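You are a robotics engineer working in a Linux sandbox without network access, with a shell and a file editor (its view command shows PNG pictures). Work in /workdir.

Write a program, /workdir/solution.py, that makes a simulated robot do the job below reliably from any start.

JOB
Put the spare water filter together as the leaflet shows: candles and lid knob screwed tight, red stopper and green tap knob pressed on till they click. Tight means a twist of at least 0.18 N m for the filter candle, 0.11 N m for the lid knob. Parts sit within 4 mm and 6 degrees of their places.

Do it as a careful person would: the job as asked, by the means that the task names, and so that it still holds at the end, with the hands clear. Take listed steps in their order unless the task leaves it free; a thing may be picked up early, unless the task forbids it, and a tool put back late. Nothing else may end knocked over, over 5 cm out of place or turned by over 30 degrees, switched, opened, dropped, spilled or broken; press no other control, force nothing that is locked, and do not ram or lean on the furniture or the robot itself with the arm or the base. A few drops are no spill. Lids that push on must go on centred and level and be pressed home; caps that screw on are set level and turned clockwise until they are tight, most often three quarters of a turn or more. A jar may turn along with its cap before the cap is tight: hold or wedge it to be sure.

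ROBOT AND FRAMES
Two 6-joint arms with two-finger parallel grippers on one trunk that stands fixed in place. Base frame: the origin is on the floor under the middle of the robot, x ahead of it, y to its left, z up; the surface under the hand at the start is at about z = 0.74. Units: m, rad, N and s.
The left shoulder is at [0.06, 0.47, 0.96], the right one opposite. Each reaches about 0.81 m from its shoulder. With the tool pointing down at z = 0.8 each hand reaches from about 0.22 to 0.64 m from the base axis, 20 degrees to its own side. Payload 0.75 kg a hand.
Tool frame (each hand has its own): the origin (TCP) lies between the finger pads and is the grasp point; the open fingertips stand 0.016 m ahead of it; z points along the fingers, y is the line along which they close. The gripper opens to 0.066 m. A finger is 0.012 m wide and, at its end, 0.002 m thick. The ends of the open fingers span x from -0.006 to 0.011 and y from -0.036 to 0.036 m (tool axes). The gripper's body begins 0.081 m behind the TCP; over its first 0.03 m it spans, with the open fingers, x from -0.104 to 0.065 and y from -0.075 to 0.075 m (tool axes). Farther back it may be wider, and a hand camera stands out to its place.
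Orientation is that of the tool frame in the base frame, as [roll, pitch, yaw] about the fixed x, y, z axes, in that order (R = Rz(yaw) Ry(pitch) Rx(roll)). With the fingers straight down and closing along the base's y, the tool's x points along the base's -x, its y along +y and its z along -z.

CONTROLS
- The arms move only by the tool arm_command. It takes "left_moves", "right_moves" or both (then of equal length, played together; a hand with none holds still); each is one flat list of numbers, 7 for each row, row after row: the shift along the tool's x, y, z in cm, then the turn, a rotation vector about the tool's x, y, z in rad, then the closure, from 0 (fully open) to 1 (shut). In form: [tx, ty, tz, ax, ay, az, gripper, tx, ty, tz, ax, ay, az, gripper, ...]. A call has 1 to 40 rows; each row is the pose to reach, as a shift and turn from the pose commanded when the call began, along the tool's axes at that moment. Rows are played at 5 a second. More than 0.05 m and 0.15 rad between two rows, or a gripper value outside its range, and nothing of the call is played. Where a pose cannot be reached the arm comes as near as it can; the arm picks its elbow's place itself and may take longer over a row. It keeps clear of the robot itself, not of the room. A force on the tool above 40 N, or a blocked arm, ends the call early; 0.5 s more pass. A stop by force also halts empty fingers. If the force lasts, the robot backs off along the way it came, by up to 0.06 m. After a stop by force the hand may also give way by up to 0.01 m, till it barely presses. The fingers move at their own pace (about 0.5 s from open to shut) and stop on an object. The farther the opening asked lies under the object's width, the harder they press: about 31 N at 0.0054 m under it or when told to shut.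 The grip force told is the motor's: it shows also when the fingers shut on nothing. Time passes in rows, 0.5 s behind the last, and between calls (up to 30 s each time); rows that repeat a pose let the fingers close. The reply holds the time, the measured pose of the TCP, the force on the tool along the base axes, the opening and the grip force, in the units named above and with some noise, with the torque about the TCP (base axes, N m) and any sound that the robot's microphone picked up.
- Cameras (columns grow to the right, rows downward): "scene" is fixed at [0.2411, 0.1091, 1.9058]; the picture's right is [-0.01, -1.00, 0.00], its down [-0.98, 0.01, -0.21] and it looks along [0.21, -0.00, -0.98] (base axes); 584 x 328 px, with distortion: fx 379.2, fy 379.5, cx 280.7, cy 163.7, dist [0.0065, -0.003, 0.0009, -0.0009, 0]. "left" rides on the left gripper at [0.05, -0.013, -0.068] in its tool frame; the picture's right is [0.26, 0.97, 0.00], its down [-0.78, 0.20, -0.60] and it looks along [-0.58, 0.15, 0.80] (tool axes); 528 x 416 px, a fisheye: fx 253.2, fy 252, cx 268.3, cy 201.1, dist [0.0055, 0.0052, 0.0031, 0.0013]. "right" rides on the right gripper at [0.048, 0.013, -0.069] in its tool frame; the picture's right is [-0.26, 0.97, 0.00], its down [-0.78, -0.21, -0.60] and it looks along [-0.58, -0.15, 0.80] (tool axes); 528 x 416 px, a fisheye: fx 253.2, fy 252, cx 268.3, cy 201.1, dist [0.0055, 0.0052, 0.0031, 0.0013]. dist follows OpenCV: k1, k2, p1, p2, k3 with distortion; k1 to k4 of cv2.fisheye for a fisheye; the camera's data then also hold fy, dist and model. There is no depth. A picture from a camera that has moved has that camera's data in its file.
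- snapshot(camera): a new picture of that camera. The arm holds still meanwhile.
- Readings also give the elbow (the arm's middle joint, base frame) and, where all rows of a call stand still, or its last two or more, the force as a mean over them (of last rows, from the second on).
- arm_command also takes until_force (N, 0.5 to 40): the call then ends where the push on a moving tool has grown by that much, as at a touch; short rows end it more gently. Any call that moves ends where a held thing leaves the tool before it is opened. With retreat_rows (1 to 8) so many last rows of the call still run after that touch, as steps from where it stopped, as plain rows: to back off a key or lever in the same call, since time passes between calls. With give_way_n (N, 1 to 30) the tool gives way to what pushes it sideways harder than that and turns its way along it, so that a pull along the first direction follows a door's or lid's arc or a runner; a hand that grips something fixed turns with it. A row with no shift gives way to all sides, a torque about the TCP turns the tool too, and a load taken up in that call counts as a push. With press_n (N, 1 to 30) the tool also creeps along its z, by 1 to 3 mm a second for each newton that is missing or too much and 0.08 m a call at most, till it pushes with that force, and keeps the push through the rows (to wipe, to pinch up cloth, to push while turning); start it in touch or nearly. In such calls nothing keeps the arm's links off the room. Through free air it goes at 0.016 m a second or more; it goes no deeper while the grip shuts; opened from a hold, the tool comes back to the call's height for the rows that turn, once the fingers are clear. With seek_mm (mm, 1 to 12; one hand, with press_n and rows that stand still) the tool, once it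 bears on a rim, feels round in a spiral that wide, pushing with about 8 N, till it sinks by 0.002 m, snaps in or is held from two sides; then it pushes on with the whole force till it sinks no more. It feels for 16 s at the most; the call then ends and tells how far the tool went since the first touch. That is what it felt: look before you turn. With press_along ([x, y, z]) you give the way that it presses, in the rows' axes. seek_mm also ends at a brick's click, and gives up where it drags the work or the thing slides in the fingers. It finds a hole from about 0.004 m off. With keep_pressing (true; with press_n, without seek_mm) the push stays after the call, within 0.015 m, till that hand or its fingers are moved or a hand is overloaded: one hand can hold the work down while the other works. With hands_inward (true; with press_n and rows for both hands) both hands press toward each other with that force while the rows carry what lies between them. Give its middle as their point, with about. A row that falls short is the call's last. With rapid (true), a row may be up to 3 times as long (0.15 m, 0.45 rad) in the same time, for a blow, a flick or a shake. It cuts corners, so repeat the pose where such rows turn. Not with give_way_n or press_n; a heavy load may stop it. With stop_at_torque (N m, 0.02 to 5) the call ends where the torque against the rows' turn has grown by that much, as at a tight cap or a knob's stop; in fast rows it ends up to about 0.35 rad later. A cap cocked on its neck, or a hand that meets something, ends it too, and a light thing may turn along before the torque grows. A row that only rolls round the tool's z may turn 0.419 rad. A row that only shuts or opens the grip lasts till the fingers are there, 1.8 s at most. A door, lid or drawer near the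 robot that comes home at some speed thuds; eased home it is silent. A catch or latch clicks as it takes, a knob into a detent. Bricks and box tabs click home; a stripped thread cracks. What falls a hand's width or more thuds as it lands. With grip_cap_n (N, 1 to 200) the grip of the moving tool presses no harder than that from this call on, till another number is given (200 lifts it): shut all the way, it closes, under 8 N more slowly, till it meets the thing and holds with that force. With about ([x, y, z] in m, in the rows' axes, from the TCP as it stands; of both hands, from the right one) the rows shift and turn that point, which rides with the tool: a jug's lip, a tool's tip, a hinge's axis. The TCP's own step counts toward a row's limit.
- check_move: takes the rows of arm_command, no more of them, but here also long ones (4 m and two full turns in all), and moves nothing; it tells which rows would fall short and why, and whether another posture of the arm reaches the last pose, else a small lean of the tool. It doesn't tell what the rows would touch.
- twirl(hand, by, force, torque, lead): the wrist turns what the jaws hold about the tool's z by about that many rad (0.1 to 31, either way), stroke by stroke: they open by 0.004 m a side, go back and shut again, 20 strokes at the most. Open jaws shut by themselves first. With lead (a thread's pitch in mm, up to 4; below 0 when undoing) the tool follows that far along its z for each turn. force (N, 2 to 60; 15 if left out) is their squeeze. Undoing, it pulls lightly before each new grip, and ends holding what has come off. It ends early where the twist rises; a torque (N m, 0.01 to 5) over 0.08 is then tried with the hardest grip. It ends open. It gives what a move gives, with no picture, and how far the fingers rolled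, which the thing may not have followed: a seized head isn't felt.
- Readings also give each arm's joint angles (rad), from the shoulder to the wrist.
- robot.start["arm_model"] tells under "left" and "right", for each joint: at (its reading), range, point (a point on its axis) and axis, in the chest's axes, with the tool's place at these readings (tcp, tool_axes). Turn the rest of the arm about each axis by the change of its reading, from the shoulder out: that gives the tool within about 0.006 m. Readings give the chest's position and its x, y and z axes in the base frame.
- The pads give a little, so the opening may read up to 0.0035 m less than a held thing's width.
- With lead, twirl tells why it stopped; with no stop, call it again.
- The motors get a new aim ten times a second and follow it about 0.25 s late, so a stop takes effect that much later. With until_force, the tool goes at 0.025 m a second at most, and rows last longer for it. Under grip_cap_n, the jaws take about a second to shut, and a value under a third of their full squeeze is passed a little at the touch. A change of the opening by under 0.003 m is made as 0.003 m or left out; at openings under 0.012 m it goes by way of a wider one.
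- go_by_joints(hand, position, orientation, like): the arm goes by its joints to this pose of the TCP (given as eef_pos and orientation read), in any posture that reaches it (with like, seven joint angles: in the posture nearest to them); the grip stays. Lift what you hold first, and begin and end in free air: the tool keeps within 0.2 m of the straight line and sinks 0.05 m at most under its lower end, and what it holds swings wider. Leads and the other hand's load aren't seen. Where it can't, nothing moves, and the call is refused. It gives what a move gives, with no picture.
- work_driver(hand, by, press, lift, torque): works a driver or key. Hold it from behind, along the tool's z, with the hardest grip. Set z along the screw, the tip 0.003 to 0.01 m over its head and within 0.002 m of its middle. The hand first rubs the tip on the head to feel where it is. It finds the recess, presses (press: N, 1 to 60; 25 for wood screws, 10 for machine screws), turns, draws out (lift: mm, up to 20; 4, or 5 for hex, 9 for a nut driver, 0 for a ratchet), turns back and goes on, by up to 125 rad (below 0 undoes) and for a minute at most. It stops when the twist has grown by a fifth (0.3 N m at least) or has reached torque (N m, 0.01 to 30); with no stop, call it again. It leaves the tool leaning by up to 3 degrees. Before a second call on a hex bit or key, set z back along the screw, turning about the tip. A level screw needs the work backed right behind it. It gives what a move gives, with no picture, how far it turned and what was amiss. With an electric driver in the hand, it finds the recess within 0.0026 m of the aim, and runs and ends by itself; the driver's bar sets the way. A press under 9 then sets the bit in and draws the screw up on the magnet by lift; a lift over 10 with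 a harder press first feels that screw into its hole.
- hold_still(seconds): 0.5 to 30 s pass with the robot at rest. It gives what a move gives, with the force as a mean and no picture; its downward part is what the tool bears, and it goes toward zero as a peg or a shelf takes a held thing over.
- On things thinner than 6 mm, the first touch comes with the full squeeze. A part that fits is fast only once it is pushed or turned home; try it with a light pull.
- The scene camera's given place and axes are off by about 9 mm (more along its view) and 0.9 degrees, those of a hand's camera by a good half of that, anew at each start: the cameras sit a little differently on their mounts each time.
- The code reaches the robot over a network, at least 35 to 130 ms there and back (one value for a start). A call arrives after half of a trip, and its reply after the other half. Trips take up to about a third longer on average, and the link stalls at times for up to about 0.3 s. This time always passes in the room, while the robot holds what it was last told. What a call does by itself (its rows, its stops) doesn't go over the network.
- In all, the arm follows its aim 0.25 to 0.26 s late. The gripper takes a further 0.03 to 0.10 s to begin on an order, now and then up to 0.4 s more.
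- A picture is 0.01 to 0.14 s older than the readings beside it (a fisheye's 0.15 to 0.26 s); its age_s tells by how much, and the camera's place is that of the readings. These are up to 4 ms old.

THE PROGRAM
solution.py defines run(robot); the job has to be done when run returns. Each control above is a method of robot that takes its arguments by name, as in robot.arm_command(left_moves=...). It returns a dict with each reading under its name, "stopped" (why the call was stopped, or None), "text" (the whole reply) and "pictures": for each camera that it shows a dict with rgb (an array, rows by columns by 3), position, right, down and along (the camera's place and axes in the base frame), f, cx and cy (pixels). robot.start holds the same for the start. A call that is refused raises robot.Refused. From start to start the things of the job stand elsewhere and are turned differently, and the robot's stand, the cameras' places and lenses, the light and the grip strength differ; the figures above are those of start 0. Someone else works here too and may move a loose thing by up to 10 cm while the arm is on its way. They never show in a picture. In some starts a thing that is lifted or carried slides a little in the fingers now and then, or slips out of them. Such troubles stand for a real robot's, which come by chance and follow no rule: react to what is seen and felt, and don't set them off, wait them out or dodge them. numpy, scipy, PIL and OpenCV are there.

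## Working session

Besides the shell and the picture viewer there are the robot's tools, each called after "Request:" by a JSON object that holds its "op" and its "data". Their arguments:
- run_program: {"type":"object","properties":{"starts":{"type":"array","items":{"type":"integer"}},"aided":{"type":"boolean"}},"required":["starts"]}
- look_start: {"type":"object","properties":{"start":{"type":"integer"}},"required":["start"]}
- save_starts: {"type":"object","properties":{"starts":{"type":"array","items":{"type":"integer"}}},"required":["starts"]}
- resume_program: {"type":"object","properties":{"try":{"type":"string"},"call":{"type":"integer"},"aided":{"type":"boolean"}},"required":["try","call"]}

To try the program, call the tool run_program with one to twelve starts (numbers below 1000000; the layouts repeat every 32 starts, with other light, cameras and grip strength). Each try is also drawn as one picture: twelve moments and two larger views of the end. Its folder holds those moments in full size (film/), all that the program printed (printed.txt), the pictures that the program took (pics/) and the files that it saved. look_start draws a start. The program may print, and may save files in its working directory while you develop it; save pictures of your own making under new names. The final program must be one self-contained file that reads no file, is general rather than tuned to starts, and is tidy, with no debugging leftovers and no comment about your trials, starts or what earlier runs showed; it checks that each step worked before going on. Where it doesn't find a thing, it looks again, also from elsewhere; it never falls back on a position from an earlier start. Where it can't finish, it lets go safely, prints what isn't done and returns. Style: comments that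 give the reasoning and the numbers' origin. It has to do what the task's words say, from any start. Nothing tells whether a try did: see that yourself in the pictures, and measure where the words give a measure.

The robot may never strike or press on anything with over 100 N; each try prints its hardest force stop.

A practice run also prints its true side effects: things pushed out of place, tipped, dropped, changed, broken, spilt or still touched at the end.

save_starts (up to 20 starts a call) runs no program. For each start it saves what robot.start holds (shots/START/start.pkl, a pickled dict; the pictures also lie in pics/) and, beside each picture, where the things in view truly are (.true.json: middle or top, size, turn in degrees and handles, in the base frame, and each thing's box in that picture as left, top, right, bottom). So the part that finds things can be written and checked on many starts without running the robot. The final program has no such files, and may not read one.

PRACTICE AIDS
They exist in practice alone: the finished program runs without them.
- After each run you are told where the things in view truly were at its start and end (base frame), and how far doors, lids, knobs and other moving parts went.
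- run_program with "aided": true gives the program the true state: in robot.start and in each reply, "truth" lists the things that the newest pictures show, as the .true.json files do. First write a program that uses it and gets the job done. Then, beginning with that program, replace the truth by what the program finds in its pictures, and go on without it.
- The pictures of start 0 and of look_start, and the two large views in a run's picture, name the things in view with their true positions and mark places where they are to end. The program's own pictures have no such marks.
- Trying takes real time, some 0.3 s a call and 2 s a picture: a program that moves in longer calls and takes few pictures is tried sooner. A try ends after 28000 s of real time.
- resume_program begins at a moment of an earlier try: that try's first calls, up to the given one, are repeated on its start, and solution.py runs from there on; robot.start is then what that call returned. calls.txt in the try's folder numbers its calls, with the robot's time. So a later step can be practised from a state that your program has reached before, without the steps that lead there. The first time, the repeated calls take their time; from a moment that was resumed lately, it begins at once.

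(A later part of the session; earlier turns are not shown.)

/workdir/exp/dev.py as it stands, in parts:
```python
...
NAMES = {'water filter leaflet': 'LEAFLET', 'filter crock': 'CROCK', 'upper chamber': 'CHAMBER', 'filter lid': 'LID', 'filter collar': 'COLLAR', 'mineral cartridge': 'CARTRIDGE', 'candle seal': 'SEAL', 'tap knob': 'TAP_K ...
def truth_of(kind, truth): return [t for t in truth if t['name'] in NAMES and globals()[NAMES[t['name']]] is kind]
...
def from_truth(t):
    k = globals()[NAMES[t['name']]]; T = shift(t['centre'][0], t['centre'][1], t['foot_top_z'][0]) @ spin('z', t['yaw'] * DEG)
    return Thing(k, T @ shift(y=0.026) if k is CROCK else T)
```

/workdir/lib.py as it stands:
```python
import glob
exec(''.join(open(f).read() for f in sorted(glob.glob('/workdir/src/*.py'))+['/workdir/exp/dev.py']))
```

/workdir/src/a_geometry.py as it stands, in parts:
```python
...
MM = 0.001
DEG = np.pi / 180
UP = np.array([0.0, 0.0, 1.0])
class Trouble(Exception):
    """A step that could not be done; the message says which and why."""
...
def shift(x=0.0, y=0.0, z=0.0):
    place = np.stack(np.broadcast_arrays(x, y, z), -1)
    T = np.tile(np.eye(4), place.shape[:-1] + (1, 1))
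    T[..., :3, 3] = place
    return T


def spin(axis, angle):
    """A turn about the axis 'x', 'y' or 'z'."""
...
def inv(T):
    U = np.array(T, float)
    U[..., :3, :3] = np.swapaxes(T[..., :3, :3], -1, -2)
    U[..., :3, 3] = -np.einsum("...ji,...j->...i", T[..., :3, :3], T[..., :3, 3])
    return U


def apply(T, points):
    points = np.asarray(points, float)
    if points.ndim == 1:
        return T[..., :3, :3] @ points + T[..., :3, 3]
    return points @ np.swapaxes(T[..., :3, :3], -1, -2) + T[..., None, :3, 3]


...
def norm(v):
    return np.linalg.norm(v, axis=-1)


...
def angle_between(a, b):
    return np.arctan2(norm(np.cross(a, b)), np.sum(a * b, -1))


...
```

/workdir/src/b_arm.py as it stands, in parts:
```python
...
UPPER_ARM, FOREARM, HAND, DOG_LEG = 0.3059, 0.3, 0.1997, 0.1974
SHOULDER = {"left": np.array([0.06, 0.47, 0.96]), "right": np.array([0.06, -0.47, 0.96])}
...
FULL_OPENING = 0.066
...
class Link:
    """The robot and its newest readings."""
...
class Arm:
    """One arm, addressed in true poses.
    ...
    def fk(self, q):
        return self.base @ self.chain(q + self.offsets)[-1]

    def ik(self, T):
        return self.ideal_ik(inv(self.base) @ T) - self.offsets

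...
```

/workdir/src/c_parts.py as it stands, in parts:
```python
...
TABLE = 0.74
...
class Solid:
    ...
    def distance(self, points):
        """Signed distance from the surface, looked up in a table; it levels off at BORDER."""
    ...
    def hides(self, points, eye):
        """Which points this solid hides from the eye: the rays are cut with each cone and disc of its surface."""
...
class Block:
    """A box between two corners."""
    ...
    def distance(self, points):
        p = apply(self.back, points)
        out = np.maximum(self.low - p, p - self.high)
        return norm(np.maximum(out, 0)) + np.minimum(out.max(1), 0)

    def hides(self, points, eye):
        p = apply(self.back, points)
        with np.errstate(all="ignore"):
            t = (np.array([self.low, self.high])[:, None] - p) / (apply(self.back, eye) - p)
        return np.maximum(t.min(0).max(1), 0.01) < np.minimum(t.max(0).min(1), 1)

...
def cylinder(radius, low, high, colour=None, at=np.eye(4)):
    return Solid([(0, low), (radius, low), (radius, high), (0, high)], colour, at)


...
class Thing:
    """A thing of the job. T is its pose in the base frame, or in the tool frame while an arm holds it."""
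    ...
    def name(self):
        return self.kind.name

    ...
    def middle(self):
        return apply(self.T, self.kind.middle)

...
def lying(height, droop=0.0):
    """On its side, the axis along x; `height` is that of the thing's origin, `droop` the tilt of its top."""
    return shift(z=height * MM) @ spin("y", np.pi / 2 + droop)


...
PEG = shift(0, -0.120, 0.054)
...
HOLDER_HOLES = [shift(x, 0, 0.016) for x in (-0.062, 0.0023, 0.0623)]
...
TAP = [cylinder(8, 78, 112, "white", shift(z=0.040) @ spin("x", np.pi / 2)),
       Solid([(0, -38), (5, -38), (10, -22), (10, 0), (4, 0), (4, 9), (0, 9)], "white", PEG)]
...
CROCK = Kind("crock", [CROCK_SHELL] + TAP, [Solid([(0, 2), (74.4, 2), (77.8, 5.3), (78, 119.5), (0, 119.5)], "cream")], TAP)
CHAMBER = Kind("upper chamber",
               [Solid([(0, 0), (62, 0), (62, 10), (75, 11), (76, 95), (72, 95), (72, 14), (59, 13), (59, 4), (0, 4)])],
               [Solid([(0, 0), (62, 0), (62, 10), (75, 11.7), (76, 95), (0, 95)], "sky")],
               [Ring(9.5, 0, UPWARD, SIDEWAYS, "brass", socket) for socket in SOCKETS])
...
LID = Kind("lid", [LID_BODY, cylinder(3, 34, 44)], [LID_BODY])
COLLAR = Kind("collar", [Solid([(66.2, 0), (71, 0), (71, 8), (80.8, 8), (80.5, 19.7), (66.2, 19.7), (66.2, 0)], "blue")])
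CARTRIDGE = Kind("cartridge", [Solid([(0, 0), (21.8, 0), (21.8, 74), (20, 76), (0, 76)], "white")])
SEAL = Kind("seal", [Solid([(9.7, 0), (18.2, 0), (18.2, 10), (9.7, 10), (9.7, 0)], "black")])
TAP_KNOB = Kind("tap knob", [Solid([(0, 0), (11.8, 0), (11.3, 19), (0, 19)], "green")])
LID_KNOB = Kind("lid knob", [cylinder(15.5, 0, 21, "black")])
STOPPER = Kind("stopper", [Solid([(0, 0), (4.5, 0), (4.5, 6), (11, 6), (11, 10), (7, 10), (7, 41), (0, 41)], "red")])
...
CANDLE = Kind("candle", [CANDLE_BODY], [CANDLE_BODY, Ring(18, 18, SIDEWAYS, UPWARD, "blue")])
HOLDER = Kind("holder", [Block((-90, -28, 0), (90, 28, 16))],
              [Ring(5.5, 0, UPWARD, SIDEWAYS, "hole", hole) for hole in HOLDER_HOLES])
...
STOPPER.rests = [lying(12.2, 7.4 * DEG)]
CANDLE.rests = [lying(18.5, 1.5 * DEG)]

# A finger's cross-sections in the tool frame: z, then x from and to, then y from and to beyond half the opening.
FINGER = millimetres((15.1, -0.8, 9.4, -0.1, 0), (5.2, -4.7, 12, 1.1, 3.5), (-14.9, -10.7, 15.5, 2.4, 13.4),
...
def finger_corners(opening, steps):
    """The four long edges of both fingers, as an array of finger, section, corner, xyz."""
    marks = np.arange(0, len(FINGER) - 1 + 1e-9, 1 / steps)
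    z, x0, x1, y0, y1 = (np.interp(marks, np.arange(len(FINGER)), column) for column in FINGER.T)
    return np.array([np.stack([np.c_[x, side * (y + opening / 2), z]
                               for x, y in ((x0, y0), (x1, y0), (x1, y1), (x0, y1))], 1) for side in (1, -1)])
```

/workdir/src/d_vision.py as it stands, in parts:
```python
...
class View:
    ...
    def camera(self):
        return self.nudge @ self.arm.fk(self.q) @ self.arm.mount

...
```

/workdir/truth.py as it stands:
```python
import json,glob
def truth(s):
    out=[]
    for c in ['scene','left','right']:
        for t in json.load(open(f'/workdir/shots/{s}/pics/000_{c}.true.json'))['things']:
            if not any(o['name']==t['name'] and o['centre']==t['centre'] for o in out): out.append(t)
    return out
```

```bash
cd /workdir && cat > src/e_plan.py <<'E'


# ----------------------------------------------------------------------------
# Planning: grasps, resting places, routes and the building site
# ----------------------------------------------------------------------------

# The gripper's body in the tool frame (rail, motor, camera, wrist), and the middle line of the forearm.
BODY = np.vstack([Block((-28, -75, -105), (28, 75, -78)).skin(12 * MM),
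                  Block((-118, -25, -135), (-28, 25, -92)).skin(15 * MM),
                  Block((44, -36, -97), (66, 36, -68)).skin(12 * MM), cylinder(40, -220, -135).skin(18 * MM)])
FOREARM_LINE, FOREARM_RADIUS = np.linspace(0.1, FOREARM, 6)[:, None] * UP, 0.04
# The plate on which the arms stand ends here, toward the table and upward.
PLATE_FRONT, PLATE_TOP = 0.18, 0.84
FAR = 0.06  # beyond this a gap is simply wide
TIP_ROOM = 1.5 * MM  # kept between the fingertips and the table
PARK = np.array([-0.1, -0.55, 1.9, 0, 1.75, 0])
TURNS = spin("z", np.arange(0, 360, 15) * DEG)
LEANS = np.array([0, 10, -10, 20, -20, 30, -30, 45, -45, 60, -60, 75, -75, 90, -90]) * DEG
HOP = 3.0  # the cost of setting a thing down and taking it anew, in units of Arm.strain


class Hold:
    """How a kind of thing is held, in mm: the point `pad` (tool x, z) goes to this radius and height on the thing,
    which is `width` thick there. The hand may lean about the line of closing; when seating, by `lean` degrees at most."""

    def __init__(self, radius, height, width, pad, lean):
        self.width, self.lean = width * MM, lean * DEG
        self.opening = min(self.width + 22 * MM, FULL_OPENING)
        self.release = min(self.width + 10 * MM, FULL_OPENING)
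        sides = shift(y=np.unique([-radius, radius]) * MM, z=height * MM)
        points = (TURNS[:, None] @ sides).reshape(-1, 4, 4)
        # Tool poses in the thing's frame, by lean and by direction.
        self.grasps = points @ (spin("y", np.pi - LEANS) @ shift(-pad[0] * MM, 0, -pad[1] * MM))[:, None]


# Parts that are screwed lie on the tool's axis (pad x = 0) and are held without lean, so that the wrist can turn them.
HOLDS = {CROCK: Hold(75, 108, 6, (3, 2), 45), TAP_KNOB: Hold(0, 11, 23, (3, 6), 20),
         CARTRIDGE: Hold(0, 62, 44, (3, 3), 20), COLLAR: Hold(73.5, 14, 14.5, (3, 7), 30),
         CHAMBER: Hold(74, 84, 4, (3, 2), 30), STOPPER: Hold(0, 27, 14, (3, 8), 20), SEAL: Hold(0, 5.5, 36, (4, 11), 20),
         CANDLE: Hold(0, 68, 35, (0, 4), 0), LID: Hold(0, 27, 22.5, (3, 8), 30), LID_KNOB: Hold(0, 11, 31, (0, 6), 0)}


def hand_points(opening):
    return np.vstack([finger_corners(opening, 3).reshape(-1, 3), BODY])


def lean_of(T):
    return np.arccos(np.clip(-T[..., 2, 2], -1, 1))


def off_table(T, opening):
    """Tool poses, raised as far as it takes to keep the fingertips off the table."""
    lowest = apply(T, finger_corners(opening, 1)[:, :3].reshape(-1, 3))[..., 2].min(-1)
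    return shift(z=np.maximum(TABLE + TIP_ROOM - lowest, 0)) @ T


def gaps(points, things):
    """How far each point is from the things and from the robot's plate."""
    flat = points.reshape(-1, 3)
    gap = np.minimum(np.maximum(flat[:, 0] - PLATE_FRONT, flat[:, 2] - PLATE_TOP), FAR)
    for thing in things:
        offset = flat - thing.middle
        near = np.flatnonzero(np.einsum("ni,ni->n", offset, offset) < (thing.kind.reach + FAR) ** 2)
        if len(near):
            gap[near] = np.minimum(gap[near], thing.distance(flat[near]))
    return gap.reshape(points.shape[:-1])


def arm_gaps(arm, q, riding, things):
    """For each posture the gaps of the points that ride with the tool, and of the forearm; then the lowest height."""
    chain = arm.chain(q + arm.offsets)
    points, forearm = apply(arm.base @ chain[-1], riding), apply(arm.base @ chain[2], FOREARM_LINE)
    to_trunk = np.maximum(norm((points - arm.shoulder)[..., :2]) - 0.1, points[..., 2] - arm.shoulder[2] - 0.05)
    return (np.c_[np.minimum(gaps(points, things), to_trunk), gaps(forearm, things) - FOREARM_RADIUS],
            points[..., 2].min(1) - TABLE)


def reach_cost(arm, T):
    """How good tool poses are for an arm: it must also reach 3 cm higher, keep its body off the table, and had
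    best point down, for things are neither pressed nor let go of well at a slant."""
    cost = np.full(T.shape[:-2], np.inf)
    corners = [(-0.118, 0, -0.092), (-0.118, 0, -0.135), (0.066, 0, -0.068), (0.04, 0, -0.22)]
    ok = (abs(T[..., 2, 1]) < 0.15) & (apply(T, corners)[..., 2].min(-1) > TABLE + 0.012)
    T = T[ok]
    cost[ok] = (np.maximum(arm.strain(arm.ik(T)), arm.strain(arm.ik(shift(z=0.03) @ T)))
                + (lean_of(T) / (30 * DEG)) ** 2)
    return cost


def pose_cost(arm, T, opening, things):
    """reach_cost, plus a cost for all that comes within 1 cm of the hand, there or on the last 3 cm down."""
    cost = reach_cost(arm, T)
    for height in (0, 0.03):
        ok = np.isfinite(cost)
        if ok.any():
            gap, _ = arm_gaps(arm, arm.ik(shift(z=height) @ T[ok]), hand_points(opening), things)
            cost[ok] += np.where(gap.min(1) > 0.5 * MM, 0.15 * (np.clip(1 - gap / 0.01, 0, 1) ** 3).sum(1), np.inf)
    return cost


def footprint(points):
    """The cells under the hull of these points."""
    cells = np.round((points[:, :2] - CELLS[0, 0, :2]) / CELL)[:, ::-1].astype(np.int32)
    return cv2.fillConvexPoly(np.zeros(CELLS.shape[:2], np.uint8), cv2.convexHull(cells), 1)


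def room_beside(taken):
    return CELL * cv2.distanceTransform((taken == 0).astype(np.uint8), cv2.DIST_L2, 5)


def cell_of(place):
    index = np.round((place[..., :2] - CELLS[0, 0, :2]) / CELL).astype(int)
    return tuple(np.moveaxis(np.clip(index, 0, np.array(CELLS.shape[:2]) - 1), -1, 0))


class Seat:
    """Where a thing belongs: a pose in its carrier's frame (or the base frame). If keyed, its turn matters too."""

    def __init__(self, carrier, offset, keyed=False):
        self.carrier, self.offset, self.keyed = carrier, offset, keyed

    @property
    def T(self):
        return self.offset if self.carrier is None else self.carrier.T @ self.offset


class Planner:
    def __init__(self, arms):
        self.arms, self.world, self.table = arms, [], None

    def standing(self, *without):
        return [thing for thing in self.world if thing.arm is None and thing not in without]

    def things(self, kind):
        return [thing for thing in self.world if thing.kind is kind]

    def costs_at(self, arm, thing, T, opening):
        """pose_cost of each grasp on the thing, were it to lie at T."""
        tools = off_table(T @ HOLDS[thing.kind].grasps, opening)
        return pose_cost(arm, tools, opening, self.standing(thing) + [Thing(thing.kind, T)])

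    def resting_places(self, thing):
        """Seats where a thing can be set down: free spots on the table, and the holder's free holes if it has a stud."""
        kind, others = thing.kind, self.standing(thing)
        rest = shift(*-apply(kind.rests[0], kind.middle)[:2]) @ kind.rests[0]
        upright = rest[2, 2] > 0.9
        taken = sum(footprint(apply(other.T, other.kind.skin)) for other in others)
        room = np.minimum(room_beside(taken), self.table + 0.015) - (kind.radius if upright else kind.reach)
        step = 5 if upright else 9
        cells = CELLS[::step, ::step][((room > 0.03) & (CELLS[..., 0] < 0.62))[::step, ::step]]
        seats = [Seat(None, shift(*cell) @ turn @ rest) for cell in cells for turn in TURNS[::24 if upright else 3]]
        for holder in [] if upright else self.things(HOLDER):
            holes = [Seat(holder, hole @ shift(z=-kind.stud)) for hole in HOLDER_HOLES]
            seats += [hole for hole in holes if gaps(hole.T[:3, 3] + np.array([[0, 0, 0.03]]),
                                                     self.standing(thing, holder)).min() > 0.025]
        return seats

    def next_move(self, thing, seat=None, takers=(), keep_clear=None):
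        """The first move on the cheapest way of a thing to its seat, as (arm, tool pose, where it goes).

        One grasp does not always serve: a thing may have to change hands, or be stood up, so it may rest on the way.
        Without a seat, it is to end where one of the takers can take it from above and the map keep_clear allows it;
        None is returned if it is there."""
        hold = HOLDS[thing.kind]
        pick = {arm: self.costs_at(arm, thing, thing.T, hold.opening) for arm in self.arms}
        finish = {arm: np.full(hold.grasps.shape[:2], np.inf) for arm in self.arms}
        if seat:
            fit = abs(LEANS) <= hold.lean + 1e-6
            for arm in self.arms:
                finish[arm][fit] = self.costs_at(arm, thing, seat.T, hold.release)[fit]
        elif min(pick[arm][0].min() for arm in takers) < HOP and keep_clear[cell_of(thing.middle)] > thing.kind.reach:
            return None
        options = [(pick[arm] + (finish[arm] if seat and seat.keyed else finish[arm].min(1, keepdims=True)), arm, seat)
                   for arm in self.arms]
        if min(total.min() for total, _, _ in options) > HOP + 1:
            options += self.detours(thing, pick, finish, takers, keep_clear)
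        total, arm, target = min(options, key=lambda option: option[0].min())
        if not np.isfinite(total.min()):
            raise Trouble(f"no way was found to take the {thing.name} where it has to go")
        grasp = hold.grasps[np.unravel_index(total.argmin(), total.shape)]
        return arm, off_table(thing.T @ grasp, hold.opening), target

    def detours(self, thing, pick, finish, takers, keep_clear):
        """Options for next_move that lead by way of a resting place. A thing is round, so all that a grasp carries from
        one place to the next is its lean, and the cost from each place on comes out of a few rounds of minima."""
        hold, places = HOLDS[thing.kind], self.resting_places(thing)
        if not places:
            return []
        poses = np.array([place.T for place in places])
        tools = poses[:, None, None] @ hold.grasps[:, ::1 if poses[0, 2, 2] < 0.9 else 3]
        cost = {arm: reach_cost(arm, tools).min(2) for arm in self.arms}
        stay = np.full(len(places), np.inf)
        if takers:
            allowed = keep_clear[cell_of(apply(poses, thing.kind.middle))] > thing.kind.reach + 0.015
            stay[allowed] = np.min([cost[arm][allowed, 0] for arm in takers], 0)
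        checked = np.zeros(len(places), bool)
        for _ in range(25):
            onward = stay
            for _ in range(3):
                carried = {arm: np.minimum(finish[arm].min(1), HOP + (cost[arm] + onward[:, None]).min(0)) for arm in cost}
                onward = np.min([stay] + [(cost[arm] + carried[arm]).min(1) for arm in cost], 0)
            totals = [HOP + (pick[arm].min(1) + cost[arm]).min(1) + onward for arm in cost]
            side, k = np.unravel_index(np.argmin(totals), np.shape(totals))
            if checked[k] or not np.isfinite(totals[side][k]):
                break
            # So far that place was judged by reach alone; now its neighbours count too.
            checked[k] = True
            for arm in cost:
                cost[arm][k] = self.costs_at(arm, thing, poses[k], hold.opening).min(1)
            if np.isfinite(stay[k]):
                stay[k] = min(cost[arm][k, 0] for arm in takers)
        arm = self.arms[side]
        return [(HOP + pick[arm] + cost[arm][k][:, None] + onward[k], arm, places[k])]

    def seating_turn(self, arm, seat):
        """The seat, turned about its axis as suits the arm and its present hold best."""
        thing = arm.held
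        turns = np.eye(4)[None] if seat.keyed or seat.T[2, 2] < 0.9 else spin("z", np.arange(0, 360, 10) * DEG)
        cost = pose_cost(arm, seat.T @ turns @ inv(thing.T), HOLDS[thing.kind].release, self.standing())
        if not np.isfinite(cost.min()):
            return None
        return Seat(seat.carrier, seat.offset @ turns[cost.argmin()], seat.keyed)

    def column(self, arm, T):
        """Postures from T upward in steps of 2.5 cm; where reach runs out, the hand leans away from the shoulder."""
        outward = np.arctan2(*(T[:2, 3] - arm.shoulder[:2])[::-1])
        leans = shift(*T[:3, 3]) @ spin("z", outward) @ spin("y", -np.arange(0, 50, 2.5) * DEG) @ spin("z", -outward)
        q = arm.ik(shift(z=np.arange(0, 0.23, 0.025))[:, None] @ leans @ shift(*-T[:3, 3]) @ T)
        strain = arm.strain(q) + 0.1 * np.arange(len(leans))
        postures = [q[0, 0]]
        for level, costs in zip(q[1:], strain[1:]):
            if not np.isfinite(costs.min()) or abs(level[costs.argmin()] - postures[-1]).max() > 0.6:
                break
            postures.append(level[costs.argmin()])
        return np.array(postures)

    def route(self, arm, goal):
        """A way to the tool pose goal as three lines of postures: up, across and down."""
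        things, riding = self.standing(), hand_points(arm.width)
        if arm.held:
            skin = arm.held.kind.skin
            riding = np.vstack([riding, apply(arm.held.T, skin[::len(skin) // 400 + 1])])

        def across(a, b):
            """The cost of a straight line of postures. It keeps 2 cm from things, as the arm trails and sags by about
            1 cm, and if long stays 11 cm over the table, above all that somebody may have moved unseen."""
            length = norm(np.diff(apply(arm.fk(np.linspace(a, b, 9)), BODY[::40]), axis=0)).max(1).sum()
            gap, height = arm_gaps(arm, np.linspace(a, b, int(length / 0.012) + 2), riding, things)
            need = min(0.02, 0.002 + length / 4)
            if min(gap.min(), height.min()) < need / 3:
                return np.inf
            return length + 50 * max(need - gap.min(), 0) + 10 * max(min(0.11, length / 2) - height.min(), 0)

        ends = []
        for T in (arm.tool, goal):
            postures = self.column(arm, T)
            gap = arm_gaps(arm, postures, riding, things)[0].min(1)
            blocked = np.flatnonzero(gap < min(gap[0], 2 * MM) - 1.5 * MM)
            ends.append(postures[:blocked[0]] if len(blocked) else postures)
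        up, down = ends
        best = (np.inf, 0, 0, [])
        for i, j in sorted(np.ndindex(len(up), len(down)), key=sum):
            if 0.025 * (i + j) + norm(arm.fk(up[i])[:3, 3] - arm.fk(down[j])[:3, 3]) < best[0] - 0.05:
                best = min(best, (0.025 * (i + j) + across(up[i], down[j]), i, j, []))
        if best[0] > 1.2:
            # No good straight line: try by way of a posture that is drawn in and high.
            for share, (shoulder, elbow, pitch) in ((s, p) for s in (0.5, 0, 1) for p in ((-0.5, 1.6, 1.6), (-0.7, 1.4, 1.7))):
                via = up[-1] + share * (down[-1] - up[-1])
                via[1:5] = shoulder, elbow, 0, pitch
                cost = 0.025 * (len(up) + len(down)) + across(up[-1], via) + across(via, down[-1])
                if cost < best[0]:
                    best = (cost, len(up) - 1, len(down) - 1, [via])
        cost, i, j, via = best
        if not np.isfinite(cost):
            raise Trouble(f"the {arm.side} arm has no free way")
        return up[1:i + 1], np.array(via + [down[j]]), down[:j][::-1]

    def viewpoint(self, place, distance=0.13, arms=None, unlike=()):
        """An arm and a tool pose from which a place shows ahead of the fingers, from another side than `unlike` views."""
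        leans = np.concatenate([np.eye(4)[None]] + [TURNS[::2] @ spin("y", a * DEG) for a in (15, 30, 45)])
        axes = (leans[:, None] @ spin("y", np.pi) @ TURNS[::2]).reshape(-1, 4, 4)
        tools = np.concatenate([shift(*place) @ axes @ shift(-0.02, 0, -distance - more) for more in (0, 0.06)])
        options = []
        for arm in arms or self.arms:
            q, eyes = arm.ik(tools), (tools @ arm.mount)[:, :3, 3]
            cost = (arm.strain(q) + (angle_between(eyes - place, UP) / (30 * DEG)) ** 2 + 8 * norm(eyes - place)
                    + 0.1 * abs(q - arm.q).sum(1) + 0.5 * (abs(arm.q - PARK).max() < 0.1))
            for view in unlike:
                cost += 4 * np.exp(-(angle_between(eyes - place, view.camera[:3, 3] - place) / (20 * DEG)) ** 2)
            for k in np.argsort(np.nan_to_num(cost, nan=np.inf))[:40]:
                if np.isfinite(cost[k]):
                    gap, height = arm_gaps(arm, q[k][None], hand_points(FULL_OPENING), self.standing())
                    hidden = any(solid.hides(apply(inv(thing.T), place[None]), apply(inv(thing.T), eyes[k]))[0]
                                 for thing in self.standing() if thing.distance(place[None])[0] > 2 * MM
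                                 for solid in thing.kind.solids)
                    if min(gap.min(), height[0] - 0.02) > 0.02:
                        options.append((cost[k] + 5 * hidden, arm, tools[k]))
        if not options:
            return None
        return min(options, key=lambda option: option[0])[1:]

    def swept(self, crock, site):
        """For each cell, its distance from the ground over which the crock and its tap slide to the site."""
        taken = 0
        for solids in (crock.kind.solids[:1], TAP):
            skin = apply(crock.T, np.vstack([solid.skin(20 * MM) for solid in solids]))
            taken = taken | footprint(np.vstack([skin, skin + site - crock.T[:3, 3] * [1, 1, 0] - TABLE * UP]))
        return room_beside(taken)

    def choose_site(self, crock):
        """Where to build. A hand that points down reaches 0.55 m at the height of the lid knob, and the sockets lie 3 cm
        off the middle, so the site should be within 0.49 m of the right shoulder, and then as near the left as can be."""
        peg = apply(crock.T, PEG[:3, 3]) - crock.T[:3, 3]
        right, left = (norm((CELLS - SHOULDER[side])[..., :2]) for side in ("right", "left"))
        cost = (np.maximum(right - 0.47, 0) / 0.025) ** 2 + (np.maximum(left - 0.57, 0) / 0.05) ** 2
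        cost[(self.table < CROCK.radius + 5 * MM) | (CELLS[..., 0] < PLATE_FRONT + max(0.11, 0.045 - peg[0]))] = np.inf
        prints = {thing: footprint(apply(thing.T, thing.kind.skin)) > 0 for thing in self.standing(crock)}
        options = []
        for k in np.argsort(cost[::2, ::2], None)[:150]:
            site, total = CELLS[::2, ::2].reshape(-1, 3)[k], cost[::2, ::2].flat[k]
            room = self.swept(crock, site)
            for thing, cells in prints.items():
                gap = room[cells].min(initial=1)
                if thing.kind in HOLDS:
                    total += (gap < 0.012) * (3 if thing.kind.reach > 0.07 else 1)
                else:
                    total += np.inf if gap < 0.008 else max(0.035 - gap, 0) / 0.01
            options.append((total, k))
        total, k = min(options)
        if not np.isfinite(total):
            raise Trouble("there is no room to build within the arms' reach")
        return CELLS[::2, ::2].reshape(-1, 3)[k]

    def drag_leg(self, crock, site):
        """An arm, its grasp and the shift that brings the crock farthest toward the site. The grasp is on the leading
        side of the rim, so that the crock trails straight behind it."""
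        way, hold = (site - crock.T[:3, 3]) * [1, 1, 0], HOLDS[CROCK]
        leading = hold.grasps[abs(LEANS) <= hold.lean + 1e-6, 1:13 * 2:23].reshape(-1, 4, 4)
        headings = np.arctan2(way[1], way[0]) - np.pi / 2 + np.array([0, 8, -8]) * DEG
        tools = (shift(*crock.T[:3, 3]) @ spin("z", headings)[:, None] @ leading).reshape(-1, 4, 4)
        shares, options = np.linspace(0, 1, 11), []
        for arm in self.arms:
            cost = np.array([pose_cost(arm, shift(*way * share) @ tools, hold.opening, self.standing(crock))
                             for share in shares])
            cost += np.repeat([0, 0.5, 0.5], len(leading))
            worst = np.maximum.accumulate(cost) + 40 * norm(way) * (1 - shares[:, None]) + HOP * (shares[:, None] < 1)
            step, k = np.unravel_index(worst[1:].argmin(), worst[1:].shape)
            options.append((worst[step + 1, k], arm, tools[k], way * shares[step + 1]))
        cost, arm, tool, leg = min(options, key=lambda option: option[0])
        if not np.isfinite(cost):
            raise Trouble("no arm can draw the crock nearer")
        return arm, tool, leg
E
python3 - <<'E'
s=open('/workdir/src/c_parts.py').read()
s=s.replace("CANDLE.rests = [lying(18.5, 1.5 * DEG)]\n","CANDLE.rests = [lying(18.5, 1.5 * DEG)]\nSTOPPER.stud, CANDLE.stud = 6 * MM, 8 * MM\n")
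open('/workdir/src/c_parts.py','w').write(s)
E
cat exp/e5.py | tail -30; python3 - <<'E'
exec(open('/workdir/lib.py').read())
g=HOLDS[CROCK].grasps; print(g.shape, len(hand_points(0.03))); print(g[0,1],g[0,24])
E
```

```text
    L.follow([L.ik(down([0.3, 0.5, 1.05]))])
    rng = np.random.default_rng(0); log = []
    for k in range(8):
        T = down([rng.uniform(.3, .45), rng.uniform(-.4, -.15), rng.uniform(.92, 1.0)], rng.uniform(-1, 2), rng.uniform(0, .5))
        if not np.isfinite(R.strain(R.ik(T))): continue
        R.follow([R.ik(T)])
        for U in (T, shift(z=-0.02) @ T, shift(0.002, 0.001, -0.022) @ T):
            s = ''
            for i in range(5):
                R.glide(U); m = untwist(inv(U) @ R.tool); s += f' {norm(m[:3])/MM:.1f}/{norm(m[3:])/MM:.0f}'; log.append((R.ik(U), R.aim, R.q))
            print(k, s, 'band', (R.band / MM).round(1), 'sag', (R.sag / MM).round(1))
    for c in (0.25, 0.5, 0.75, 0.9, 1): R.grip(FULL_OPENING * (1 - c)); print(c, R.width, R.reading('finger_force'))
    T = down([0.28, -0.25, 0.80], 0.7); R.follow([R.ik(shift(z=0.1) @ T)]); R.settle(T)
    for z in (0.765, 0.76, 0.757, 0.754, 0.75, 0.745, 0.735, 0.72, 0.70):
        T[2, 3] = z; R.follow([R.ik(T)], 0.01); R.play(np.array([R.aim] * 3)); print('z', z, R.tool[:3, 3], R.reading('wrist_force'), R.reading('torque'), ((R.aim - R.q) / MM).round(1), extra(link.reply))
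    T[2, 3] = 0.77; R.follow([R.ik(T)], 0.01); R.settle(T)
    for f in (3, 10, 20):
        R.play(np.array([R.aim] * 10), press_n=f); print('press', f, link.reply['time'], R.tool[:3, 3], R.reading('wrist_force'), extra(link.reply))
        R.play(np.array([R.aim] * 3)); print('  after', R.tool[:3, 3], R.reading('wrist_force'))
        R.glide(shift(z=0.02) @ R.tool); print('  up', R.tool[:3, 3]); R.regain_aim(); print('  regain', R.tool[:3, 3]); R.settle(T)
    R.glide(shift(z=-0.05) @ T, until_force=4); print('until', R.tool[:3, 3], R.reading('wrist_force'), extra(link.reply))
    R.glide(shift(z=0.03) @ R.tool); R.regain_aim(); R.glide(shift(z=0.15) @ T); R.grip(0.03)
    c = np.array([0.535, -0.123, 0.86]); goal = np.array([0.40, -0.02, 0.86]); u = unit(goal - c)
    az = np.arctan2(u[1], u[0]); u = np.array([-1., 0.3, 0]); u = unit(u); az = np.arctan2(u[1], u[0]); p = c + 0.075 * u
    T = down(p - [0, 0, 0.02], az - np.pi / 2); print(R.ik(T))
    R.follow([R.ik(shift(z=0.06) @ T)]); R.settle(shift(z=0.05) @ T); R.settle(T); R.grip(0); print(R.width, brief(link, 'filter crock'))
    for k in range(1, 9):
        R.follow([R.ik(shift(*(u * 0.02 * k)) @ T)], 0.01); print(k, R.tool[:3, 3] - T[:3, 3], R.width, R.reading('wrist_force'), brief(link, 'filter crock'))
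    R.follow([R.q], 0.01); R.grip(0.03); R.glide(shift(z=0.08) @ R.tool); print(brief(link, 'filter crock'))
    pickle.dump(log, open('log.pkl', 'wb'))
(15, 48, 4, 4) 395
[[-1.     0.     0.     0.003]
 [ 0.     1.     0.     0.075]
 [-0.     0.    -1.     0.11 ]
 [ 0.     0.     0.     1.   ]] [[ 1.    -0.    -0.    -0.003]
 [-0.    -1.     0.     0.075]
 [-0.     0.    -1.     0.11 ]
 [ 0.     0.     0.     1.   ]]
```

```bash
cd /workdir && python3 - <<'E'
s=open('src/e_plan.py').read()
s=s.replace("""        leading = hold.grasps[abs(LEANS) <= hold.lean + 1e-6, 1:13 * 2:23].reshape(-1, 4, 4)
""","""        leading = hold.grasps[abs(LEANS) <= hold.lean + 1e-6]
        leading = leading[(abs(leading[..., 1, 1]) > 0.999) & (leading[..., 1, 3] > 0)]  # those on the +y side
""")
open('src/e_plan.py','w').write(s)
E
cat > exp/p1.py <<'E'
exec(open('lib.py').read()); import time,sys,os
from truth import truth
def fake(s):
    class Rb: pass
    rb=Rb(); rb.start=pickle.load(open(f'shots/{s}/start.pkl','rb')); link=Link(rb)
    class FA(Arm):
        q=property(lambda self:self._q if hasattr(self,'_q') else PARK); width=property(lambda self:getattr(self,'_w',0.066))
    P=Planner([FA(link,'left'),FA(link,'right')]); tt=truth(s)
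    for t in tt:
        if t['name'] not in NAMES: continue
        th=from_truth(t)
        if th.kind in (CANDLE,STOPPER):
            r=th.kind.rests[0]; th.T=shift(*t['centre'][:2],TABLE)@spin('z',t['yaw']*DEG+np.pi/2)@shift(*-apply(r,th.kind.middle)[:2])@r
        P.world.append(th)
    hx=P.things(HOLDER)[0].T[0,3]; edge=min([0.19,0.24,0.29],key=lambda e:abs(hx-0.13-e))
    if s in (9,23): edge={9:0.19,23:0.24}[s]
    P.table=np.maximum(np.minimum(CELLS[...,0]-edge,0.7-abs(CELLS[...,1])),0)
    return P
def go(P,arm,T,log):
    for o in P.arms:
        if o is not arm: o._q=PARK
    up,ac,dn=P.route(arm,T); arm._q=arm.ik(T)
    if len(ac)>1: log.append('via')
def carry_out(P,thing,log,seat=None,**k):
    for n in range(5):
        m=P.next_move(thing,seat,**k)
        if m is None: return
        arm,tool,target=m; hold=HOLDS[thing.kind]; arm._w=hold.opening
        go(P,arm,shift(z=0.05)@tool if np.isfinite(arm.strain(arm.ik(shift(z=0.05)@tool))) else shift(z=0.03)@tool,log); arm._q=arm.ik(tool); arm._w=hold.width
        thing.T=inv(tool)@thing.T; thing.arm=arm; arm.held=thing
        t2=P.seating_turn(arm,target); T=t2.T@inv(thing.T); go(P,arm,shift(z=0.025)@T,log); arm._q=arm.ik(T)
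        thing.T=t2.T; thing.arm=None; arm.held=None; arm._w=hold.release
        log.append(f"{thing.name[:5] if n==0 else ''}{arm.side[0].upper()}{lean_of(tool)/DEG:.0f}>{lean_of(T)/DEG:.0f}"+('' if target is seat else 'H' if target.carrier else '(%.2f,%.2f)'%tuple(thing.middle[:2])))
        if target is seat: return
    raise Trouble('loop')
for s in map(int,sys.argv[1:]):
    P=fake(s); log=[]; t0=time.time(); one=lambda k:P.things(k)[0]
    try:
        crock=one(CROCK); site=P.choose_site(crock); log.append('site(%.2f,%.2f|%.2f,%.2f)'%(*site[:2],*[norm((site-a.shoulder)[:2]) for a in P.arms])); room=P.swept(crock,site)
        for t in P.standing(crock):
            if t.kind in HOLDS and (t.kind is LID_KNOB or room[footprint(apply(t.T,t.kind.skin))>0].min()<0.012):
                carry_out(P,t,log,takers=P.arms if t.kind in (COLLAR,LID,CARTRIDGE) else P.arms[1:],keep_clear=room)
        for n in range(4):
            if norm((crock.T[:3,3]-site)[:2])<0.005: break
            arm,tool,leg=P.drag_leg(crock,site); crock.T=shift(*leg)@crock.T; log.append(f'drag{arm.side[0]}{lean_of(tool)/DEG:.0f}:{norm(leg):.2f}')
        ch=one(CHAMBER)
        for t,seat in [(one(TAP_KNOB),Seat(crock,PEG)),*[(t,Seat(crock,shift(z=.007))) for t in P.things(CARTRIDGE)],(one(COLLAR),Seat(crock,shift(z=.112))),(ch,Seat(crock,shift(z=.1217),True)),
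            (one(STOPPER),Seat(ch,STOPPER_HOLE@shift(z=-.006))),*[(t,Seat(ch,k@shift(z=-.0025))) for t,k in zip(P.things(SEAL),SOCKETS)],*[(t,Seat(ch,k@shift(z=-.001))) for t,k in zip(P.things(CANDLE),SOCKETS)],
            (one(LID),Seat(ch,shift(z=.087))),*[(t,Seat(one(LID),shift(z=.034))) for t in P.things(LID_KNOB)]]:
            carry_out(P,t,log,seat)
    except Exception as e: log.append(f'!!! {type(e).__name__} {e}')
    print(s,f'{time.time()-t0:.0f}s',' '.join(log),flush=True)
E
(python3 exp/p1.py 0 1 2 3 > v/o1.txt &  python3 exp/p1.py 8 10 12 29 > v/o2.txt; wait); cat v/o1.txt v/o2.txt
```

```text
0 5s site(0.38,-0.06|0.62,0.52) lid kL0>0(0.34,0.04) candlR2>2(0.39,-0.04) R46>45H dragl20:0.30 tap kR20>20 cartrL10>10 collaL0>0 upperR10>10 !!! Trouble no way was found to take the stopper where it has to go
1 5s site(0.35,-0.08|0.62,0.48) lid kL0>0(0.28,0.02) dragr0:0.16 tap kR10>10 cartrL10>10 collaL0>0 upperR10>10 !!! Trouble no way was found to take the stopper where it has to go
2 9s site(0.35,-0.07|0.61,0.49) lid kL0>0(0.28,0.06) candlR2>2(0.32,-0.08) R46>45H dragr10:0.22 tap kR10>10 cartrL10>10 collaL0>0 upperR0>0 stoppR37>60H R10>10 sealR10>10 sealR30>30(0.30,-0.66) !!! AttributeError 'NoneType' object has no attribute 'T'
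3 11s site(0.29,-0.06|0.57,0.47) lid kL0>0(0.26,0.02) R0>0(0.40,-0.66) dragr0:0.12 tap kR0>0 cartrL0>0 collaL0>0 upperR0>0 stoppR37>60H R10>10 sealR10>10 sealR10>10 !!! Trouble no way was found to take the candle where it has to go
8 6s site(0.35,-0.08|0.62,0.48) tap kR0>0(0.26,-0.14) lid kL0>0(0.24,-0.02) dragr0:0.19 tap kR45>45(0.42,-0.66) R0>0 cartrL10>10 collaL0>0 upperR0>0 !!! Trouble no way was found to take the stopper where it has to go
10 4s site(0.29,-0.06|0.57,0.47) lid kL0>0(0.24,0.06) dragr0:0.16 tap kR0>0 cartrL0>0 collaL0>0 upperR20>20 !!! Trouble no way was found to take the stopper where it has to go
12 5s site(0.29,-0.06|0.57,0.47) tap kR0>0(0.34,-0.22) lid kL0>0(0.26,-0.04) R0>0(0.40,-0.66) candlR32>60H dragr0:0.21 !!! Trouble the right arm has no free way
29 16s site(0.32,-0.07|0.60,0.48) lid kL0>0(0.28,0.04) candlR32>60H dragr0:0.17 tap kR0>0 cartrL10>10 collaL0>0 upperR0>0 stoppR7>7(0.28,-0.66) R37>60H R10>10 sealR10>10 sealR10>10 candlR32>60H R0>0 candlR0>0 lidL20>20 !!! Trouble no way was found to take the lid knob where it has to go
```

```bash
cd /workdir && cat > exp/p2.py <<'E'
import sys; A=sys.argv[1:]; sys.argv=sys.argv[:1]
exec(open('exp/p1.py').read())
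for s in map(int,A):
    P=fake(s); one=lambda k:P.things(k)[0]; crock=one(CROCK); site=P.choose_site(crock); crock.T[:2,3]=site[:2]; ch=one(CHAMBER); ch.T=crock.T@shift(z=.1217); one(COLLAR).T=crock.T@shift(z=.112)
    R=P.arms[1]; print(s,np.round(LEANS/DEG))
    for kind,seats in ((STOPPER,[STOPPER_HOLE@shift(z=-.006)]),(SEAL,[k@shift(z=-.0025) for k in SOCKETS]),(CANDLE,[k@shift(z=-.001) for k in SOCKETS])):
        t=one(kind); h=HOLDS[kind]; f=lambda c:' '.join('%5.1f'%v for v in c.min(1))
        print(kind.name,'pick',f(P.costs_at(R,t,t.T,h.opening)))
        for k in seats: print('   seat',f(P.costs_at(R,t,ch.T@k,h.release)))
        if kind is not SEAL:
            for hole in HOLDER_HOLES: print('   hole',f(P.costs_at(R,t,one(HOLDER).T@hole@shift(z=-kind.stud),h.opening)))
E
python3 exp/p2.py 1 3
```

```text
1 [  0.  10. -10.  20. -20.  30. -30.  45. -45.  60. -60.  75. -75.  90. -90.]
stopper pick   inf   inf   inf   inf   inf   inf   inf   inf   inf   inf   inf   inf   inf   inf   inf
   seat   1.4   0.2   0.2   0.6   0.7   inf   1.7   inf   inf   inf   inf   inf   inf   inf   inf
   hole   0.0   0.1   0.1   0.4   0.4   1.0   1.0   2.3   2.2   4.2   inf   inf   inf   inf   inf
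   hole   0.0   0.1   0.1   0.4   0.4   1.0   1.0   2.3   2.2   4.3   inf   inf   inf   inf   inf
   hole   0.0   0.1   0.1   0.4   0.4   1.0   1.0   2.4   2.2   4.4   inf   inf   inf   inf   inf
seal pick   0.2   0.1   0.1   0.4   0.4   1.0   1.0   2.7   inf   inf   inf   inf   inf   inf   inf
   seat   inf   2.4   inf   inf   inf   inf   inf   inf   inf   inf   inf   inf   inf   inf   inf
   seat   inf   2.9   inf   inf   inf   inf   inf   inf   inf   inf   inf   inf   inf   inf   inf
candle pick   inf   inf   inf   inf   inf   inf   inf   inf   inf   inf   inf   inf   1.1   inf   0.0
   seat   0.2   0.3   0.3   0.7   0.6   1.2   1.1   inf   2.4   inf   inf   inf   inf   inf   inf
   seat   0.2   0.3   0.3   0.7   0.7   1.5   1.4   inf   inf   inf   inf   inf   inf   inf   inf
   hole   0.0   0.1   0.1   0.4   0.4   1.0   1.0   2.3   2.2   4.1   4.0   6.5   inf   inf   inf
   hole   0.0   0.1   0.1   0.4   0.4   1.0   1.0   2.3   2.2   4.2   4.0   6.7   inf   inf   inf
   hole   0.0   0.1   0.1   0.4   0.4   1.0   1.0   2.3   2.2   4.2   4.0   6.7   inf   inf   inf
3 [  0.  10. -10.  20. -20.  30. -30.  45. -45.  60. -60.  75. -75.  90. -90.]
stopper pick   inf   inf   inf   inf   inf   inf   inf   inf   inf   2.2   2.1   0.6   0.6   0.1   0.1
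   seat   1.4   0.2   0.2   0.6   0.7   inf   1.7   inf   inf   inf   inf   inf   inf   inf   inf
   hole   0.0   0.1   0.1   0.4   0.4   1.0   1.0   2.4   2.2   4.5   inf   inf   inf   inf   inf
   hole   0.1   0.1   0.1   0.4   0.4   1.0   1.0   2.5   2.2   4.7   inf   inf   inf   inf   inf
   hole   0.1   0.1   0.1   0.4   0.4   1.0   1.0   2.6   2.2   4.8   inf   inf   inf   inf   inf
seal pick   0.0   0.1   0.1   0.4   0.4   1.0   1.0   2.3   inf   inf   inf   inf   inf   inf   inf
   seat   inf   2.4   inf   inf   inf   inf   inf   inf   inf   inf   inf   inf   inf   inf   inf
   seat   inf   2.4   inf   inf   inf   inf   inf   inf   inf   inf   inf   inf   inf   inf   inf
candle pick   inf   inf   inf   inf   inf   inf   inf   inf   inf   inf   inf   inf   inf   inf   inf
   seat   0.2   0.3   0.3   0.7   0.6   1.2   1.1   inf   2.8   inf   inf   inf   inf   inf   inf
   seat   0.2   0.3   0.3   0.7   0.6   1.2   1.1   inf   2.5   inf   inf   inf   inf   inf   inf
   hole   0.0   0.1   0.1   0.4   0.4   1.0   1.0   2.3   2.2   4.3   4.0   6.8   inf   inf   inf
   hole   0.0   0.1   0.1   0.4   0.4   1.0   1.0   2.3   2.2   4.4   4.0   7.0   inf   inf   inf
   hole   0.0   0.1   0.1   0.4   0.4   1.0   1.0   2.4   2.2   4.5   4.0   7.1   inf   inf   inf
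```

```bash
cd /workdir && python3 - <<'E'
exec(open('lib.py').read())
from truth import truth
for s in (0,3,8):
    cal,things,table=pickle.load(open(f'exp/sight{s}.pkl','rb')); tt=truth(s)
    for n,T in things:
        if n in('candle','stopper'):
            k=CANDLE if n=='candle' else STOPPER; m=apply(T,k.middle); t=min(truth_of(k,tt),key=lambda t:norm(m-t['centre']))
            print(s,n,round(np.arctan2(T[1,2],T[0,2])/DEG),t['yaw'])
for s in (0,3,7,8,10,13,17,24):
    cal,things,table=pickle.load(open(f'exp/sight{s}.pkl','rb')); k=np.argwhere(table>0); print(s,CELLS[tuple(k.min(0))][:2],CELLS[tuple(k.max(0))][:2],truth_of(HOLDER,truth(s))[0]['centre'])
E
```

```text
0 stopper -145 126.0
0 candle 110 24.0
0 candle -51 -135.0
3 stopper 66 1.0
3 candle -139 135.0
3 candle 95 11.0
8 candle 154 69.0
8 stopper -2 63.0
8 candle -122 154.0
0 [ 0.288 -0.548] [0.948 0.76 ] [0.42, -0.235, 0.748]
3 [ 0.192 -0.696] [0.9   0.604] [0.32, -0.385, 0.748]
7 [ 0.288 -0.696] [0.948 0.6  ] [0.42, -0.385, 0.748]
8 [ 0.188 -0.752] [0.892 0.548] [0.32, -0.435, 0.748]
10 [ 0.236 -0.696] [0.948 0.604] [0.343, -0.408, 0.748]
13 [ 0.24 -0.7 ] [0.948 0.596] [0.37, -0.385, 0.748]
17 [ 0.244 -0.604] [0.948 0.696] [0.37, -0.285, 0.748]
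24 [ 0.24 -0.6 ] [0.948 0.7  ] [0.37, -0.285, 0.748]
```

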